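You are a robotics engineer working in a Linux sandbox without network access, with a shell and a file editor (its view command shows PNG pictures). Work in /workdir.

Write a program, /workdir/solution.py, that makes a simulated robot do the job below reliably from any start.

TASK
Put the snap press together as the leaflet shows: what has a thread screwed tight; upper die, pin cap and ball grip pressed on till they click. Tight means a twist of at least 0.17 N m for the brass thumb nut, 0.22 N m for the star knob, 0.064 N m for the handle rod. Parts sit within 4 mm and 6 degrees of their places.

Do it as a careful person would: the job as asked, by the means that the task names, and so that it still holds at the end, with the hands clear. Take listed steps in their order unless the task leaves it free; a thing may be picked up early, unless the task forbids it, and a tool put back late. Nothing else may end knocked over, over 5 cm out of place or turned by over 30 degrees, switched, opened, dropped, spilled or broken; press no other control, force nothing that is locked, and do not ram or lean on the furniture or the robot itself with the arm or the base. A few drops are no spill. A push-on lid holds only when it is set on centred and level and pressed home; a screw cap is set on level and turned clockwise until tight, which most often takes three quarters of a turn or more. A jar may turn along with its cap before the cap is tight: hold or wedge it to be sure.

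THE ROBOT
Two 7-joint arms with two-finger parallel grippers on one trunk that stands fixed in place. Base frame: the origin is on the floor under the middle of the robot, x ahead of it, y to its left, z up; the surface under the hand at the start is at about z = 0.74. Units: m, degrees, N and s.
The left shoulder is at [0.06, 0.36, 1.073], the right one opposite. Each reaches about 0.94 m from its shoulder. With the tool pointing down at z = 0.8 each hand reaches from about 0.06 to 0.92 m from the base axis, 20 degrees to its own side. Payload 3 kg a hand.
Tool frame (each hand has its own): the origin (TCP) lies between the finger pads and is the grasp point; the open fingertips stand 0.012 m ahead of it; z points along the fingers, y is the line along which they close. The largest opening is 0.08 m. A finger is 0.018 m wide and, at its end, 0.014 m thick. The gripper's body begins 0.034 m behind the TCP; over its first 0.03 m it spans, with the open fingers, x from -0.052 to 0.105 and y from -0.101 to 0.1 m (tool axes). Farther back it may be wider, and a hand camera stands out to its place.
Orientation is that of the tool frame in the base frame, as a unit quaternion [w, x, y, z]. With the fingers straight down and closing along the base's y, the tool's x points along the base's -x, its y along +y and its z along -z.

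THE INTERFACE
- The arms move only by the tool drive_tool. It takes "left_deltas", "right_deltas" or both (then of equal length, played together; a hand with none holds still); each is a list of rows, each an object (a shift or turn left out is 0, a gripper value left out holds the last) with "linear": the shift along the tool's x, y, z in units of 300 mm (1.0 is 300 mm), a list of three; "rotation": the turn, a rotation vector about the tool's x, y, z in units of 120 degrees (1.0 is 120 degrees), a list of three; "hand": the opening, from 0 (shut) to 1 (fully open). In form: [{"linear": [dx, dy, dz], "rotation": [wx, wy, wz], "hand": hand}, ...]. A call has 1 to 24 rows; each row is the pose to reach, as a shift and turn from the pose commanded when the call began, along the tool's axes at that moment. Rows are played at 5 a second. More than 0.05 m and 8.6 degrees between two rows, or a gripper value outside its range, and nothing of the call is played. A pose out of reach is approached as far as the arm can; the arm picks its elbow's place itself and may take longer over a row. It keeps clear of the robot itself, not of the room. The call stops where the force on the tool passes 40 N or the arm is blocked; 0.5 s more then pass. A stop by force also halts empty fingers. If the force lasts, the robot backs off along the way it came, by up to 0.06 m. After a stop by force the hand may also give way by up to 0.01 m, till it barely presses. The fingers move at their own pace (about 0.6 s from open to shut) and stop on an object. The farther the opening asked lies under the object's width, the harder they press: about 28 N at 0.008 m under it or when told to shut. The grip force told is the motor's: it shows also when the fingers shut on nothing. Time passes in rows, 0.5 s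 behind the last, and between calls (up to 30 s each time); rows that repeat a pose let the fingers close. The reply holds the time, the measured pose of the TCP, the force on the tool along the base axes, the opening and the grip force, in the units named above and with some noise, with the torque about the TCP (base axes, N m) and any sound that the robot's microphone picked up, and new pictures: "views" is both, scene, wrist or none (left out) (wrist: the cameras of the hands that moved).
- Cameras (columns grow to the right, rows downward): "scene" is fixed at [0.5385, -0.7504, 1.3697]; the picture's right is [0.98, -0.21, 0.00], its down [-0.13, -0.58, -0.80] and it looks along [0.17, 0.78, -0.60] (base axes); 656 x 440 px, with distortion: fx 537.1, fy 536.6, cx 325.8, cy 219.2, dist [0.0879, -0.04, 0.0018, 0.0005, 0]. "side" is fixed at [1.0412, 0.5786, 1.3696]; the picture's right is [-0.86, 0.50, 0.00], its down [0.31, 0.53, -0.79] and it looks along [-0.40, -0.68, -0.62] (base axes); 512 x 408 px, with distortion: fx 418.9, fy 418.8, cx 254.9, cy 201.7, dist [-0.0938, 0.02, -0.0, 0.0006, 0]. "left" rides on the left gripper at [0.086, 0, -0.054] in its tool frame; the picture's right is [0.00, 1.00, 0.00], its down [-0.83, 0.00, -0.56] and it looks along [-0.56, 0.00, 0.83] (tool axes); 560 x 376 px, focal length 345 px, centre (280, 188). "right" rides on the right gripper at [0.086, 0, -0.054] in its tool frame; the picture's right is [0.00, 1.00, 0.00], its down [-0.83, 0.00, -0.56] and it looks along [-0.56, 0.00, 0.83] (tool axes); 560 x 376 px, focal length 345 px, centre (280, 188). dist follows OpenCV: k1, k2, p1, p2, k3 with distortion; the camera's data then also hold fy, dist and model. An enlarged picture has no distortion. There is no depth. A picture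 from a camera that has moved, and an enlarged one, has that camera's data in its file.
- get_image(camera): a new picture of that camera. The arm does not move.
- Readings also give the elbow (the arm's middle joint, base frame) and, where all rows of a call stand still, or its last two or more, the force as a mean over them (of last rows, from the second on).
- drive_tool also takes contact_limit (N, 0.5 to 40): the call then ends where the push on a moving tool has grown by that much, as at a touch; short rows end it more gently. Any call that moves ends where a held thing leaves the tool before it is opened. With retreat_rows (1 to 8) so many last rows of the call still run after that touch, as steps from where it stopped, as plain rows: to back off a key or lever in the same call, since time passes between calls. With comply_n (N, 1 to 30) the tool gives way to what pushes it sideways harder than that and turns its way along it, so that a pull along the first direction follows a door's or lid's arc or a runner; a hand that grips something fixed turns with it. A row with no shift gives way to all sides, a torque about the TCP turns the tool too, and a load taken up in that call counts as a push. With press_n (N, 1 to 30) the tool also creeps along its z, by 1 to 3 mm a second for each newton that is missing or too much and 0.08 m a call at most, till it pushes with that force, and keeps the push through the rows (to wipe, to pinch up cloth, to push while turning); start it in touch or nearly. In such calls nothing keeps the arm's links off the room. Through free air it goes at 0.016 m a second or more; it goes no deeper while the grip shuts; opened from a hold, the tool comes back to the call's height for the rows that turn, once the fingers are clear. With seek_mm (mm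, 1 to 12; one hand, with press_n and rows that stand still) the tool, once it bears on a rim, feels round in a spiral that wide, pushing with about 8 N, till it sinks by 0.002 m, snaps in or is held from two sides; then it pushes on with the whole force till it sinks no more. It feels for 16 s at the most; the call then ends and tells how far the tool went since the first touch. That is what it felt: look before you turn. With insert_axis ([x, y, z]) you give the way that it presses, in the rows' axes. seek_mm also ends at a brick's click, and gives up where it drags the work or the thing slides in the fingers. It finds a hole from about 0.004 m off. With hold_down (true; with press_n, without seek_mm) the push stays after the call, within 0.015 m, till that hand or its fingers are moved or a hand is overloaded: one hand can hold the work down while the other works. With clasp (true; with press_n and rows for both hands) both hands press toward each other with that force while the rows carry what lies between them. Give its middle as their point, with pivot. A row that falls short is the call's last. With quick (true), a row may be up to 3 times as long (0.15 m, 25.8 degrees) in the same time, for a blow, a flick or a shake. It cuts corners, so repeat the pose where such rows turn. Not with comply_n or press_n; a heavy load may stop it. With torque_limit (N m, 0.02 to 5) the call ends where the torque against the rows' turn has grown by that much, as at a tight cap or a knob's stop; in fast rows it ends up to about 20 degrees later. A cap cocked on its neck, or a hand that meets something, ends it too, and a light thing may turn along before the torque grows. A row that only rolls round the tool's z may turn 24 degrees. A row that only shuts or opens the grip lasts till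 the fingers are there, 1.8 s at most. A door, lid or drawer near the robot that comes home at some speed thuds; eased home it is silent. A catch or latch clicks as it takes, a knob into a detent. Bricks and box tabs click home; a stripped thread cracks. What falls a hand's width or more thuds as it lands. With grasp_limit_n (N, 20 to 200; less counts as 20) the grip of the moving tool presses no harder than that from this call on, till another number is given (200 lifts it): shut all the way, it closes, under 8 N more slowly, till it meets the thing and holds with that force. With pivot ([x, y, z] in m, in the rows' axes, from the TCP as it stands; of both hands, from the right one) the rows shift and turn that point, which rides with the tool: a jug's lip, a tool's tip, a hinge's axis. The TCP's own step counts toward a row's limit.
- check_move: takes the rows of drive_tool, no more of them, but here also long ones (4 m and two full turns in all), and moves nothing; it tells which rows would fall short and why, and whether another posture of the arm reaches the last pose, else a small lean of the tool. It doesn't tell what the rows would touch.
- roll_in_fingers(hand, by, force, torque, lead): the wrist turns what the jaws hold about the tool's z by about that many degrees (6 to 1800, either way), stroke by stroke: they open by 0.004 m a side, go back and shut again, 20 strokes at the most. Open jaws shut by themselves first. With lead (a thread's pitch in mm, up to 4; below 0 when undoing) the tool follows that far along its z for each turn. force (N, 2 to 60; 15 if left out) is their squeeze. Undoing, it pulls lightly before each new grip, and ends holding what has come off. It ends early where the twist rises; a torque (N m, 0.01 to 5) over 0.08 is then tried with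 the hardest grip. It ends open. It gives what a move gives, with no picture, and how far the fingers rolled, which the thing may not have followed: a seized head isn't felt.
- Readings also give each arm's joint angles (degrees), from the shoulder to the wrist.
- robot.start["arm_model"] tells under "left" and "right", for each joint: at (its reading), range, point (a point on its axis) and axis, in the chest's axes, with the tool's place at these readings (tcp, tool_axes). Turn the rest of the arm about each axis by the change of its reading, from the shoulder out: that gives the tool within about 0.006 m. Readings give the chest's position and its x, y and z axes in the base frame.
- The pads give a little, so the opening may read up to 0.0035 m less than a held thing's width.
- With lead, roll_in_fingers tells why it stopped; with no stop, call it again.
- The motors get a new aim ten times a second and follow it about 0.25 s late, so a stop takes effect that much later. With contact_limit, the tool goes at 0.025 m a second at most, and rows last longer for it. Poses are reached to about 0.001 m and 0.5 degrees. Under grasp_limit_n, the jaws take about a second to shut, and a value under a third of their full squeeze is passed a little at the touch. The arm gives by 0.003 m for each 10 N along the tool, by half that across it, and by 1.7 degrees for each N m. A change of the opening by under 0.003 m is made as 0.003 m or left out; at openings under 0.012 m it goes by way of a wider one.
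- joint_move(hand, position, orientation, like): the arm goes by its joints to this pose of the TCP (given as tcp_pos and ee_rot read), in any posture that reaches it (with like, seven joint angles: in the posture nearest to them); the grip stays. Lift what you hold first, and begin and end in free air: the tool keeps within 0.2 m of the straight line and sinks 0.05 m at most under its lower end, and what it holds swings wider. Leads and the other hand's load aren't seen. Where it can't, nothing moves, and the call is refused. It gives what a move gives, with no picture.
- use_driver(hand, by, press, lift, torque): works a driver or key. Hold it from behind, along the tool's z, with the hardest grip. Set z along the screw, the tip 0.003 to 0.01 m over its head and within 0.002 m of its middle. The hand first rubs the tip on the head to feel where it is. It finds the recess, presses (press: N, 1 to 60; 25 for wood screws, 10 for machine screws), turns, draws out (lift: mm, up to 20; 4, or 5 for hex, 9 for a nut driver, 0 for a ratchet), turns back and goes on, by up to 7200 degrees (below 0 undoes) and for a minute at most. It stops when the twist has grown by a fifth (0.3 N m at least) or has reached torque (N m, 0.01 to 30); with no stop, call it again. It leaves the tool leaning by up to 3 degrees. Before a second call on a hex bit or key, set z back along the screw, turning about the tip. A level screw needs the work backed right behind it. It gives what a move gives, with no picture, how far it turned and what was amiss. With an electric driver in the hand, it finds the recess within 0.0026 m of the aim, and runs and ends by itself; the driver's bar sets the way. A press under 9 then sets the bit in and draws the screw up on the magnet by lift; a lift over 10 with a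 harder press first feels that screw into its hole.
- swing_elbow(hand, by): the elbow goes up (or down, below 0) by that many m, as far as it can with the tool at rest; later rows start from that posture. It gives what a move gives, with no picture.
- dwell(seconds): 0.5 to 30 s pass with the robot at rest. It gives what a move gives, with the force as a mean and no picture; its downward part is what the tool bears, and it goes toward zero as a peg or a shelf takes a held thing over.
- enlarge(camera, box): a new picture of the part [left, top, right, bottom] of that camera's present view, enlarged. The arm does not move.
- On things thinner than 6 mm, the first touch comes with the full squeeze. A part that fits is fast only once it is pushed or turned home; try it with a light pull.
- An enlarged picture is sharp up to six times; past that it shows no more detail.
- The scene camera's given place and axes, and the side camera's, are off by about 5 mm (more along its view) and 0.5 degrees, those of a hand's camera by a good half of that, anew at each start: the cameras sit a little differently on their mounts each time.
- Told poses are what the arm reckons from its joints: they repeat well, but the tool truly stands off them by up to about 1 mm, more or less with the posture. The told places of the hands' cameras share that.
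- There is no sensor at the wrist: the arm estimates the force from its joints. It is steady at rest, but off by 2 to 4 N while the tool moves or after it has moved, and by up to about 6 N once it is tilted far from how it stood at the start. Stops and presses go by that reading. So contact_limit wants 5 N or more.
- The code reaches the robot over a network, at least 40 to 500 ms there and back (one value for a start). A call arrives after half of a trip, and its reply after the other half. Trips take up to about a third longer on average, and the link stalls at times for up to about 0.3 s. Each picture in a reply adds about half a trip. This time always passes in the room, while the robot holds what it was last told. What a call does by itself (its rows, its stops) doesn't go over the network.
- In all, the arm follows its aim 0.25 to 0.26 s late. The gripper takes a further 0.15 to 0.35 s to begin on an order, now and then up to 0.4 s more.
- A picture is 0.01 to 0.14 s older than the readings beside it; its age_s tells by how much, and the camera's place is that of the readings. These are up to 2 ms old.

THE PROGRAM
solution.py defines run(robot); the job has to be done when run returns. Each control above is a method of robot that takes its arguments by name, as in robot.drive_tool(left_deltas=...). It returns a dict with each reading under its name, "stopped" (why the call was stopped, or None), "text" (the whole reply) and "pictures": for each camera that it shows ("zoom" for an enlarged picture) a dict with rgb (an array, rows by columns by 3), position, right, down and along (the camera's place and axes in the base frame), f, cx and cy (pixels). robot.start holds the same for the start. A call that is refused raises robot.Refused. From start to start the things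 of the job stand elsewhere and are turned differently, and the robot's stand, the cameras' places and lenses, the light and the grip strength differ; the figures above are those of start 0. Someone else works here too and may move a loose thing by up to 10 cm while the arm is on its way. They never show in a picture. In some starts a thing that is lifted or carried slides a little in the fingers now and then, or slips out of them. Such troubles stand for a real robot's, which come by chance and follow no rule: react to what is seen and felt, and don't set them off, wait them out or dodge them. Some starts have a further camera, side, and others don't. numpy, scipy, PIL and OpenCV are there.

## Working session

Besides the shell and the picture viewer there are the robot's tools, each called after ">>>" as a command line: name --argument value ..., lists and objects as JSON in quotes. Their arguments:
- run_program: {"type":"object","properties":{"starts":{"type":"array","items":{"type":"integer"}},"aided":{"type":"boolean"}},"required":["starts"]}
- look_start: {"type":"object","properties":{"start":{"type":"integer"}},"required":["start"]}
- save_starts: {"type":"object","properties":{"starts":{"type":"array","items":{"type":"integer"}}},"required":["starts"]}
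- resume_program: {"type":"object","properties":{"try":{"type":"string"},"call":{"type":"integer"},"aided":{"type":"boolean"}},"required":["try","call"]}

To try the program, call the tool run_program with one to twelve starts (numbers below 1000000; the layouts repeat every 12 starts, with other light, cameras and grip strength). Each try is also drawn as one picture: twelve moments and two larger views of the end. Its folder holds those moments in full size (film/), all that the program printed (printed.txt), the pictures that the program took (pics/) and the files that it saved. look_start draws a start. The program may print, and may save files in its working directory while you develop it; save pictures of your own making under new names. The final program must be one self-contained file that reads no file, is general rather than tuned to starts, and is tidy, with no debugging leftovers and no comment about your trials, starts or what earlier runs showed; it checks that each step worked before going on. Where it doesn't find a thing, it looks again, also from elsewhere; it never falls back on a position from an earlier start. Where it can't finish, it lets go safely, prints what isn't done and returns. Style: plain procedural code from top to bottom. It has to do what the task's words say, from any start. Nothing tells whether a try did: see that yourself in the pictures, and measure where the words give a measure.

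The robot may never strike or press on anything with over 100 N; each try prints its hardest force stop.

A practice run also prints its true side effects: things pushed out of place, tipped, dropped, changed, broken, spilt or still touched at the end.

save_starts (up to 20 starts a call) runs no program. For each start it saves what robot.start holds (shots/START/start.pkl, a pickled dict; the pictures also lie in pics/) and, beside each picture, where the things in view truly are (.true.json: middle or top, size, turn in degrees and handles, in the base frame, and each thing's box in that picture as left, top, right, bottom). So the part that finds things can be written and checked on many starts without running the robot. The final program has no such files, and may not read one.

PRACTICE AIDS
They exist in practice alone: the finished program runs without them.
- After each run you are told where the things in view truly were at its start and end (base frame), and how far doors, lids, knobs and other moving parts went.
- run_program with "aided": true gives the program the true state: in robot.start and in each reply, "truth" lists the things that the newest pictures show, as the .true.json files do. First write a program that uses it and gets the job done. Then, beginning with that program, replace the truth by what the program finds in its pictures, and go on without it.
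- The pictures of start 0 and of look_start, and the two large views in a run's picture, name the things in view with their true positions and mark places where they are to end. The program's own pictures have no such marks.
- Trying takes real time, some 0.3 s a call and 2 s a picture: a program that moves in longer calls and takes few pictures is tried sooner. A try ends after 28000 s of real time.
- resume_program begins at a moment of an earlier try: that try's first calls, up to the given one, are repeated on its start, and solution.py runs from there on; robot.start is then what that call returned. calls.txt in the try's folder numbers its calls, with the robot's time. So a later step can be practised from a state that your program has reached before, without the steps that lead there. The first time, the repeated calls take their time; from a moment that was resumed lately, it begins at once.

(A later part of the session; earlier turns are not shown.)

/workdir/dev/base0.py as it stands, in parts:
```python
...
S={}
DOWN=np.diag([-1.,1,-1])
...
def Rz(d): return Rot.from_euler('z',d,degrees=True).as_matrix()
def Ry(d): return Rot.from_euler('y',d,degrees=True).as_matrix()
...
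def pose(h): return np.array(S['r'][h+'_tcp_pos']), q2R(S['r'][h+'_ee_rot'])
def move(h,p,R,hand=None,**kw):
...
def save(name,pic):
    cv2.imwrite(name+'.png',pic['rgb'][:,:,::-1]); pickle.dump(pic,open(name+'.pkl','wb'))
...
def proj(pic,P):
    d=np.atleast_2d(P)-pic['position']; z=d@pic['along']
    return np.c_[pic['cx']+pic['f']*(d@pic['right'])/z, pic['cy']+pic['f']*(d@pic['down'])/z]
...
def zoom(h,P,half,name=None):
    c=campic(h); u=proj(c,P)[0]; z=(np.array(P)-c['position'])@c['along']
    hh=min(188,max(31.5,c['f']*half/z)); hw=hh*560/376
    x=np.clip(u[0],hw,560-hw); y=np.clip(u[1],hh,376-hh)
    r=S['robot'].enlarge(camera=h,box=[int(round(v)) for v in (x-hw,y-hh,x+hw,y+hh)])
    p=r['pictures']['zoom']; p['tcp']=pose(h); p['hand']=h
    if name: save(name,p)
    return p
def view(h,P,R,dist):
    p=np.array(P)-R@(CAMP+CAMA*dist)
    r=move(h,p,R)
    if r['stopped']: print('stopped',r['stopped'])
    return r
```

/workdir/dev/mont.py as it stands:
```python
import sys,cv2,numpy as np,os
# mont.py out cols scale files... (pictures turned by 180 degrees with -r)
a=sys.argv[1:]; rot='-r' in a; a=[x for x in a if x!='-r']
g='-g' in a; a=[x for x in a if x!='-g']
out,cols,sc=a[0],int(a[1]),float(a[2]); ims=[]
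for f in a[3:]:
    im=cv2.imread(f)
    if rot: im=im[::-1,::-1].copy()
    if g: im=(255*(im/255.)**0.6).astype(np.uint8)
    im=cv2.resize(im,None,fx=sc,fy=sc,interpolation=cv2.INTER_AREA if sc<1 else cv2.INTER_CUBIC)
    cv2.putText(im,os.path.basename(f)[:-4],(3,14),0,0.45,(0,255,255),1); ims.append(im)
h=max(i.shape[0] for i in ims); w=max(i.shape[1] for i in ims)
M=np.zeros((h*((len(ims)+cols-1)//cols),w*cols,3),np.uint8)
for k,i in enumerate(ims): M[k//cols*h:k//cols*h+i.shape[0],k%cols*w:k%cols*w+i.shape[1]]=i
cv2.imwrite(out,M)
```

```bash
cd /workdir; cat dev/base0.py > solution.py; cat >> solution.py <<'E'
def settle():
    S['r']=S['robot'].dwell(seconds=1.0)
def full(h,name):
    p=S['robot'].get_image(camera=h)['pictures'][h]; p['tcp']=pose(h); p['hand']=h; p['r']={k:v for k,v in S['r'].items() if k!='pictures'}; save(name,p)
def box(h,b,name):
    p=S['robot'].enlarge(camera=h,box=b)['pictures']['zoom']; p['tcp']=pose(h); p['hand']=h; p['r']={k:v for k,v in S['r'].items() if k!='pictures'}; save(name,p)
def run(robot):
    S['robot']=robot; S['r']=robot.start
    T={t['name'].split()[-1] if 'die' not in t['name'].split()[-1] else t['name'].split()[-2]:np.array(t['centre']) for t in robot.start['truth']}
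    sz={t['name'].split()[-1] if 'die' not in t['name'].split()[-1] else t['name'].split()[-2]:max(t['size']) for t in robot.start['truth']}
    T['ball']=np.array([0.635,-0.222,0.755]); T['rod']=np.array([0.807,-0.366,0.78]); T['rack']=np.array([0.819,-0.298,0.77])
    sz['ball']=.03; sz['rod']=.08; sz['rack']=0.13
    T['boss']=np.array([0.72,-0.03,0.765]); sz['boss']=0.08
    T['col']=np.array([0.795,-0.023,0.86]); sz['col']=0.08
    k=0
    move('left',[0.5,0.4,1.1],DOWN)
    for P,names,views in [([0.76,-0.03,0.80],['base','boss','col'],[(0,20,.36),(0,-25,.3),(60,-5,.33),(85,-35,.34),(-30,0,.33)]),
                    ([0.66,-0.18,0.75],['holder','nut','cap','ball','fence'],[(0,20,.25),(70,-20,.28),(0,-35,.28)]),
                    ([0.82,-0.3,0.77],['rack','lower','upper','pin','rod'],[(0,-35,.25),(0,15,.28),(50,-15,.25)])]:
        for yaw,t,d in views:
            view('right',P,Rz(yaw)@Ry(t)@DOWN,d); settle()
            for n in names: zoom('right',T[n],sz[n]*0.7,'v%02d_%s'%(k,n))
            k+=1
    move('right',[0.55,-0.3,1.1],DOWN)
    for P,names,views in [([0.76,-0.03,0.80],['base','boss','col'],[(-20,15,.36),(-10,-30,.32),(-85,-25,.34)]),
                    ([0.62,0.2,0.78],['head','lever','ram'],[(-85,-35,.33),(-140,-10,.3),(-60,20,.3),(0,25,.3),(0,-35,.3),(40,-10,.3)]),
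                    ([0.82,0.18,0.76],['spring','collar','spacer','knob'],[(0,15,.3),(-20,-25,.3),(-90,-30,.3)])]:
        for yaw,t,d in views:
            view('left',P,Rz(yaw)@Ry(t)@DOWN,d); settle()
            for n in names: zoom('left',T[n],sz[n]*0.65,'v%02d_%s'%(k,n))
            k+=1
    move('left',[0.55,0.3,1.1],DOWN)
    for h in ['left','right']:
        for w in [1,0.5,0.2,0]:
            move(h,*pose(h),hand=w); settle()
            if w>0.4: full(h,'f_%s_%d'%(h,w*10))
            else: box(h,[190,255,370,376],'f_%s_%d'%(h,w*10))
    move('right',[0.55,-0.15,1.0],DOWN,hand=0.4)
    move('left',[0.55,0.2,1.15],Rz(-90)@Ry(-55)@DOWN,hand=1)
    for yaw in [0,90,45]:
        move('right',[0.55,-0.15,1.0],Rz(yaw)@DOWN); settle(); full('left','g_%d'%yaw)
        p=zoom('left',[0.55,-0.15,1.02],0.05); p['r']={k:v for k,v in S['r'].items() if k!='pictures'}; save('gz_%d'%yaw,p)
E
```

```text
(no output)
```

>>> run_program --starts '[0]' --aided true

```text
start 0: the program crashed; ended at 76 s after 87 calls; force stops 0; side effects: none; picture: runs/006_start0/film.png
truly, at the start (base frame, m): press base middle [0.747, -0.028, 0.818], turned -84.0 degrees; die holder middle [0.715, -0.159, 0.75], turned -109.0 degrees; cupped lower die middle [0.831, -0.232, 0.767], turned -100.0 degrees; cloth fence middle [0.576, -0.148, 0.745], turned -93.0 degrees; square spacer middle [0.904, 0.124, 0.757], turned -77.0 degrees; press head middle [0.612, 0.147, 0.787], turned -77.0 degrees; clamp collar middle [0.887, 0.184, 0.744], turned -87.0 degrees; return spring middle [0.801, 0.182, 0.752], turned -82.0 degrees; press ram middle [0.69, 0.293, 0.78], turned -87.0 degrees; lever block middle [0.6, 0.264, 0.758], turned -86.0 degrees; pivot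 pin middle [0.815, -0.321, 0.772], turned -100.0 degrees; brass thumb nut middle [0.591, -0.042, 0.747], turned -92.0 degrees; brass thumb nut middle [0.63, -0.157, 0.747], turned -89.0 degrees; star knob middle [0.706, 0.237, 0.75], turned -72.0 degrees; brass upper die middle [0.823, -0.276, 0.769], turned -100.0 degrees; pin cap middle [0.708, -0.291, 0.747], turned -110.0 degrees
truly, at the end (base frame, m): press base middle [0.747, -0.028, 0.818], turned -84.0 degrees; die holder middle [0.715, -0.159, 0.75], turned -109.0 degrees; cupped lower die middle [0.831, -0.232, 0.767], turned -100.0 degrees; cloth fence middle [0.576, -0.148, 0.745], turned -93.0 degrees; square spacer middle [0.904, 0.124, 0.757], turned -77.0 degrees; press head middle [0.612, 0.147, 0.787], turned -77.0 degrees; clamp collar middle [0.887, 0.184, 0.744], turned -87.0 degrees; return spring middle [0.801, 0.182, 0.752], turned -82.0 degrees; press ram middle [0.69, 0.293, 0.78], turned -87.0 degrees; lever block middle [0.6, 0.264, 0.758], turned -86.0 degrees; pivot pin middle [0.815, -0.321, 0.772], turned -100.0 degrees; brass thumb nut middle [0.591, -0.042, 0.747], turned -92.0 degrees; brass thumb nut middle [0.63, -0.157, 0.747], turned -89.0 degrees; star knob middle [0.706, 0.237, 0.75], turned -72.0 degrees; brass upper die middle [0.823, -0.276, 0.769], turned -100.0 degrees; pin cap middle [0.708, -0.291, 0.747], turned -110.0 degrees
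Traceback (most recent call last):
  File "solution.py", line 74, in run
    for n in names: zoom('left',T[n],sz[n]*0.65,'v%02d_%s'%(k,n))
                                ~^^^
KeyError: 'lever'
```

```bash
cd /workdir; d=runs/006_start0; python3 dev/mont.py pics/m1.png 3 1 -r -g $d/g_*.png $d/gz_*.png $d/f_left_{10,2,0}.png;  python3 dev/mont.py pics/m2.png 4 0.75 -r -g $d/v*_base.png $d/v*_head.png  $d/v{08,09}_rack.png
```

```text
[ WARN:0@0.009] global loadsave.cpp:275 findDecoder imread_('runs/006_start0/g_*.png'): can't open/read file: check file path/integrity
Traceback (most recent call last):
  File "/workdir/dev/mont.py", line 8, in <module>
    if rot: im=im[::-1,::-1].copy()
               ~~^^^^^^^^^^^
TypeError: 'NoneType' object is not subscriptable
```

View /workdir/pics/m1.png

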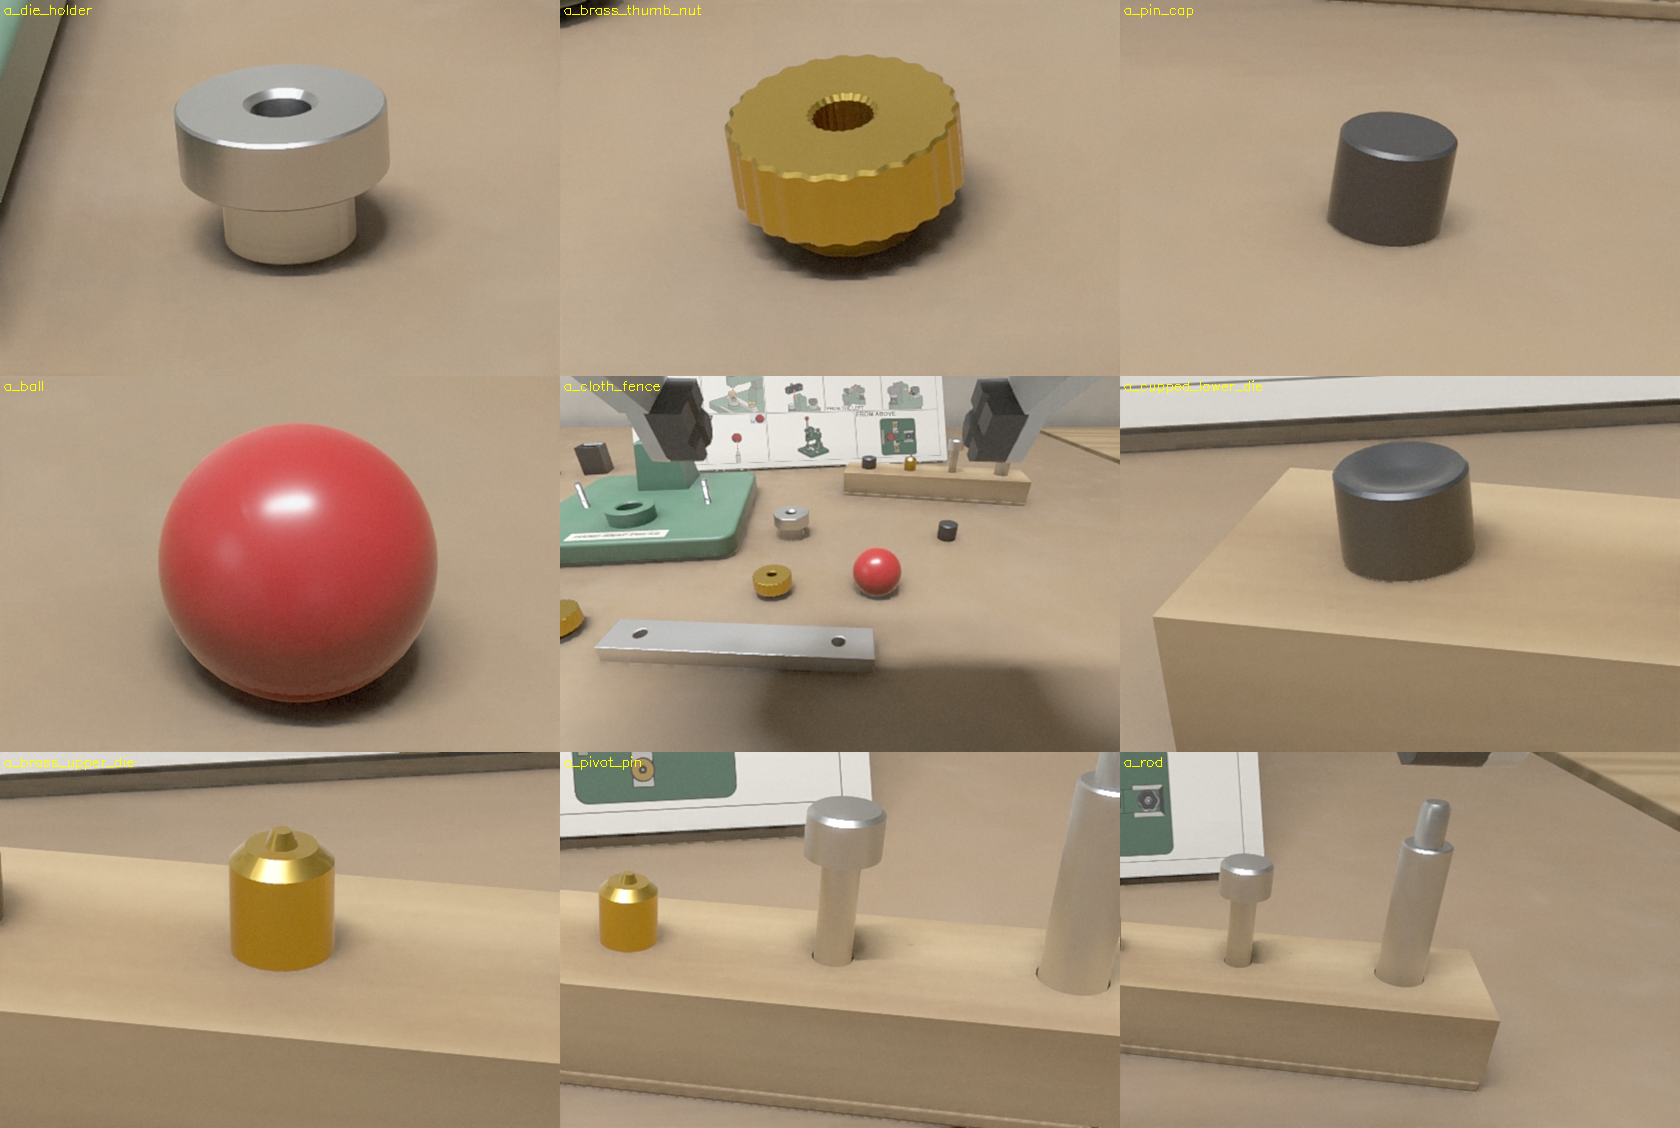

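View /workdir/pics/m2.png

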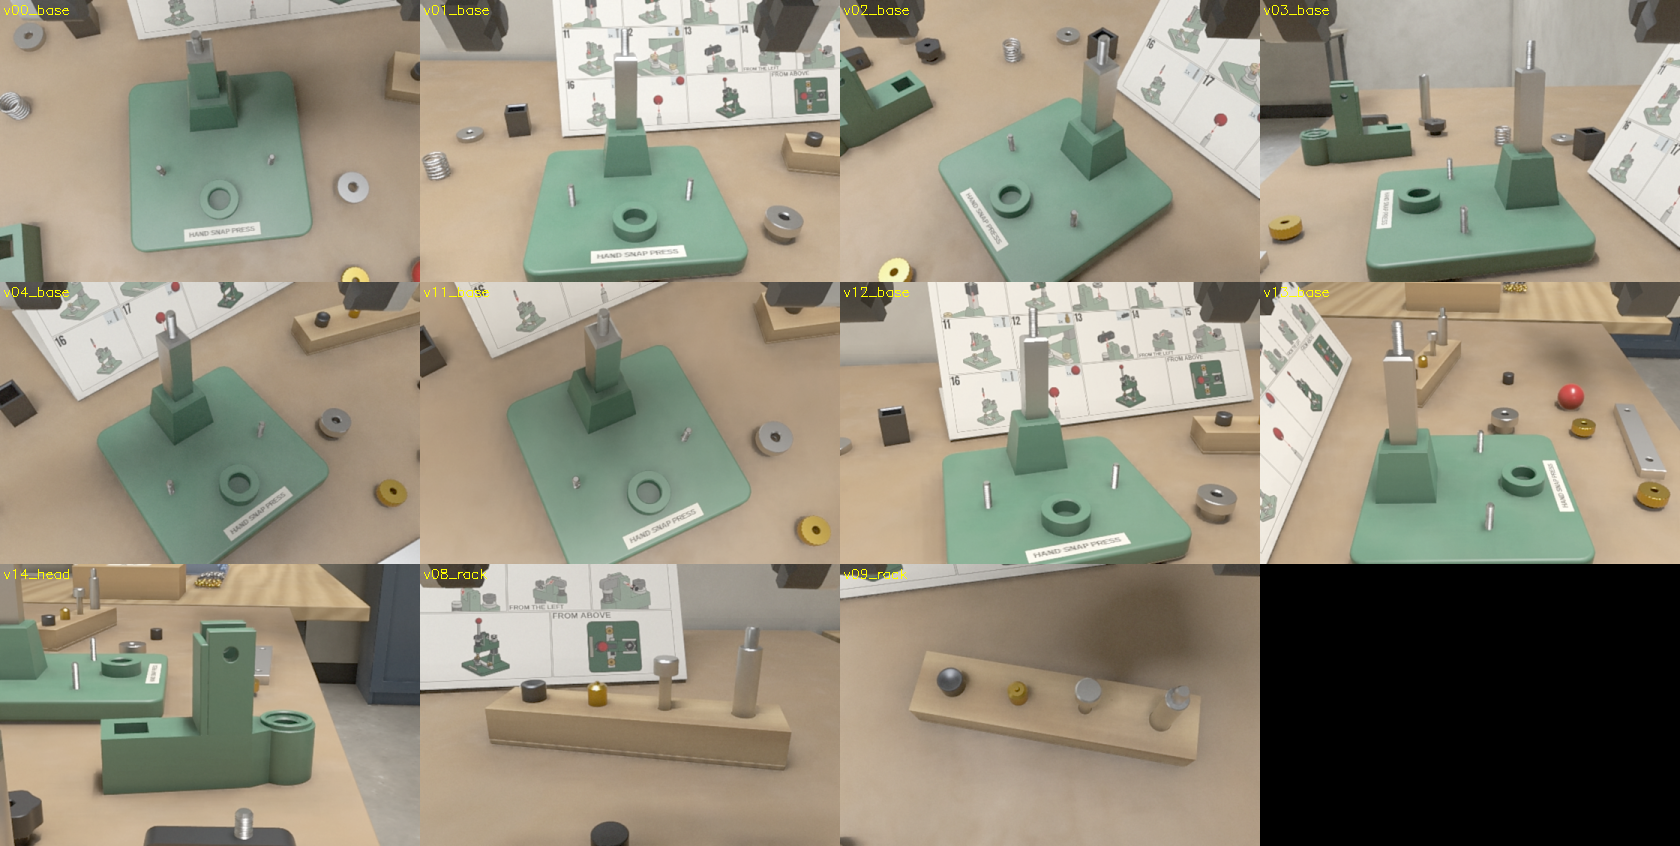

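```bash
cd /workdir; python3 - <<'E'
s=open('solution.py').read()
a=s.index("    T={t['name']"); b=s.index("    for P,names,views in [([0.76,-0.03,0.80],['base','boss','col'],[(-20,15")
s=s[:a]+"""    T=dict(head=[0.612,0.147,0.787],lever=[0.6,0.264,0.758],ram=[0.69,0.293,0.78],spring=[0.801,0.182,0.752],collar=[0.887,0.184,0.744],spacer=[0.904,0.124,0.757],knob=[0.706,0.237,0.75])
    sz=dict(head=.125,lever=.06,ram=.08,spring=.03,collar=.03,spacer=.04,knob=.035)
    k=14
"""+s[b:].replace("([0.76,-0.03,0.80],['base','boss','col'],[(-20,15,.36),(-10,-30,.32),(-85,-25,.34)]),","")
open('solution.py','w').write(s)
E
```

```text
(no output)
```

>>> resume_program --try "006_start0" --call 86 --aided true

```text
start 0: the program ran to its end; ended at 163 s after 87 calls; force stops 0; side effects: none; picture: runs/007_start0/film.png
truly, at the start (base frame, m): press base middle [0.747, -0.028, 0.818], turned -84.0 degrees; die holder middle [0.715, -0.159, 0.75], turned -109.0 degrees; cupped lower die middle [0.831, -0.232, 0.767], turned -100.0 degrees; cloth fence middle [0.576, -0.148, 0.745], turned -93.0 degrees; square spacer middle [0.904, 0.124, 0.757], turned -77.0 degrees; press head middle [0.612, 0.147, 0.787], turned -77.0 degrees; clamp collar middle [0.887, 0.184, 0.744], turned -87.0 degrees; return spring middle [0.801, 0.182, 0.752], turned -82.0 degrees; press ram middle [0.69, 0.293, 0.78], turned -87.0 degrees; lever block middle [0.6, 0.264, 0.758], turned -86.0 degrees; pivot pin middle [0.815, -0.321, 0.772], turned -100.0 degrees; brass thumb nut middle [0.591, -0.042, 0.747], turned -92.0 degrees; brass thumb nut middle [0.63, -0.157, 0.747], turned -89.0 degrees; star knob middle [0.706, 0.237, 0.75], turned -72.0 degrees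; brass upper die middle [0.823, -0.276, 0.769], turned -100.0 degrees; pin cap middle [0.708, -0.291, 0.747], turned -110.0 degrees
truly, at the end (base frame, m): press base middle [0.747, -0.028, 0.818], turned -84.0 degrees; die holder middle [0.715, -0.159, 0.75], turned -109.0 degrees; cupped lower die middle [0.831, -0.232, 0.767], turned -100.0 degrees; cloth fence middle [0.576, -0.148, 0.745], turned -93.0 degrees; square spacer middle [0.904, 0.124, 0.757], turned -77.0 degrees; press head middle [0.612, 0.147, 0.787], turned -77.0 degrees; clamp collar middle [0.887, 0.184, 0.744], turned -87.0 degrees; return spring middle [0.801, 0.182, 0.752], turned -82.0 degrees; press ram middle [0.69, 0.293, 0.78], turned -87.0 degrees; lever block middle [0.6, 0.264, 0.758], turned -86.0 degrees; pivot pin middle [0.815, -0.321, 0.772], turned -100.0 degrees; brass thumb nut middle [0.591, -0.042, 0.747], turned -92.0 degrees; brass thumb nut middle [0.63, -0.157, 0.747], turned -89.0 degrees; star knob middle [0.706, 0.237, 0.75], turned -72.0 degrees; brass upper die middle [0.823, -0.276, 0.769], turned -100.0 degrees; pin cap middle [0.708, -0.291, 0.747], turned -110.0 degrees
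```

```bash
cd /workdir; d=$(ls -d runs/* | tail -1); echo $d; python3 dev/mont.py pics/m1.png 3 1 -r -g $d/g_*.png $d/gz_*.png $d/f_left_{10,2,0}.png
```

```text
runs/007_start0
```

View /workdir/pics/m1.png

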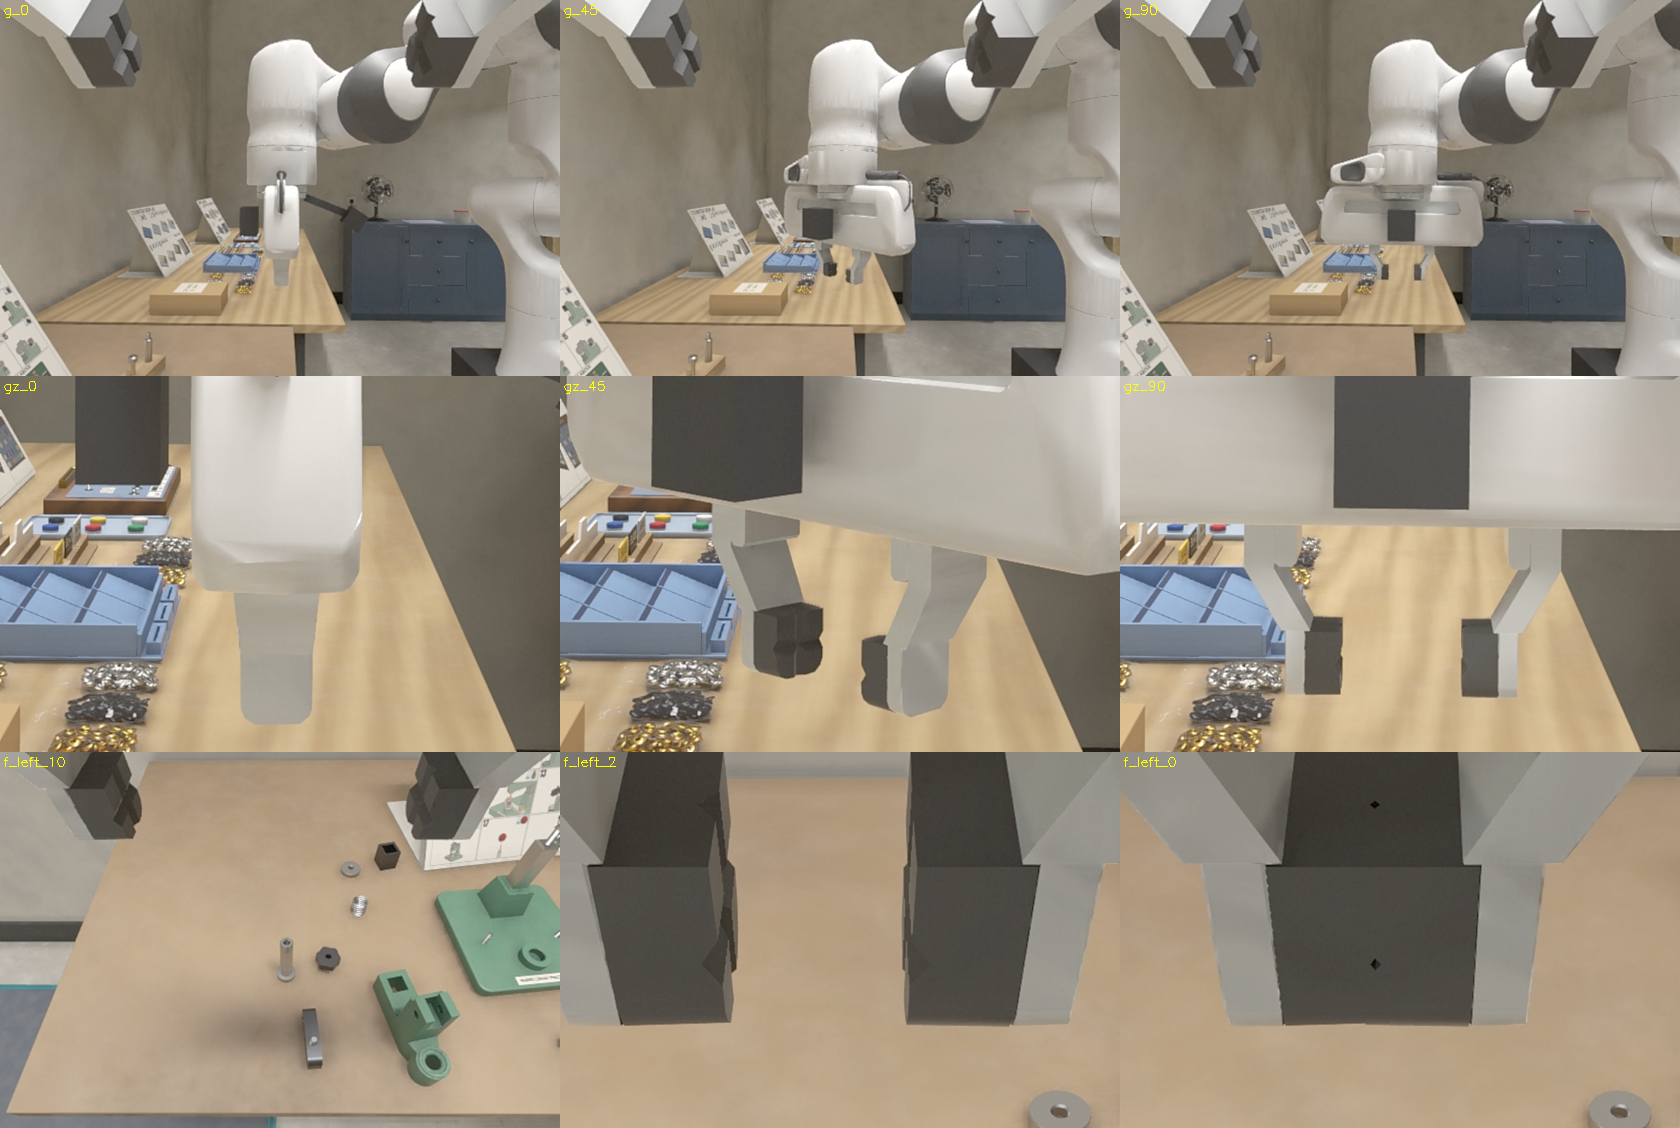

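```bash
cd /workdir; mkdir -p data0; cp runs/006_start0/*.pkl data0/; cp runs/007_start0/*.pkl data0/; cp runs/005_start0/*.pkl data0/; cat > dev/rect.py <<'E'
import pickle,cv2,numpy as np
exec(open('/workdir/dev/base0.py').read())
def L(n): return pickle.load(open(f'/workdir/data0/{n}.pkl','rb'))
def rect(pic,o,yaw,axis,val,ra,rb,sc,step=10,R=None):
    a=np.arange(ra[0],ra[1],1/sc); b=np.arange(rb[1],rb[0],-1/sc); A,B=np.meshgrid(a,b); C=A*0+val
    P={'z':(A,B,C),'y':(A,C,B),'x':(C,A,B)}[axis]
    P=np.stack(P,-1).reshape(-1,3)/1000@(Rz(yaw) if R is None else R).T+o
    u=(proj(pic,P)-0.5).astype(np.float32).reshape(A.shape+(2,))
    im=cv2.remap(pic['rgb'],u[...,0],u[...,1],cv2.INTER_CUBIC)[:,:,::-1]
    im=(255*(im/255.)**0.6).astype(np.uint8).copy()
    for x in range(int(np.ceil(ra[0]/step))*step,int(ra[1]),step):
        for y in range(int(np.ceil(rb[0]/step))*step,int(rb[1]),step):
            cv2.circle(im,(int((x-ra[0])*sc),int((rb[1]-y)*sc)),1,(0,0,255),-1)
        if step*sc>=30 or x%(2*step)==0: cv2.putText(im,str(x),(int((x-ra[0])*sc)-8,im.shape[0]-3),0,0.35,(255,0,0),1)
    for y in range(int(np.ceil(rb[0]/step))*step,int(rb[1]),step): cv2.putText(im,str(y),(0,int((rb[1]-y)*sc)+4),0,0.35,(255,0,0),1)
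    return im
def row(ims):
    h=max(i.shape[0] for i in ims); return np.hstack([np.pad(i,((0,h-i.shape[0]),(0,4),(0,0))) for i in ims])
def col(ims):
    w=max(i.shape[1] for i in ims); return np.vstack([np.pad(i,((0,4),(0,w-i.shape[1]),(0,0))) for i in ims])
if __name__=='__main__':
    ob=np.array([0.747,-0.028,0.74]); oh=np.array([0.612,0.147,0.74])
    cv2.imwrite('pics/m1.png',col([row([rect(L('v00_base'),ob,6,'z',18,(-90,90),(-90,90),3),rect(L('v03_base'),ob,6,'y',0,(-90,90),(0,170),3),rect(L('v01_base'),ob,6,'x',50,(-60,60),(0,170),3)]),
      row([rect(L('v14_head'),oh,13,'y',18,(-70,70),(-5,105),4),rect(L('v17_head'),oh,13,'z',35,(-70,70),(-40,40),4),rect(L('v17_head'),oh,13,'z',95,(-40,20),(-30,30),4),rect(L('v18_head'),oh,13,'x',-25,(-30,30),(-5,105),4)])]))
E
python3 dev/rect.py
```

```text
(no output)
```

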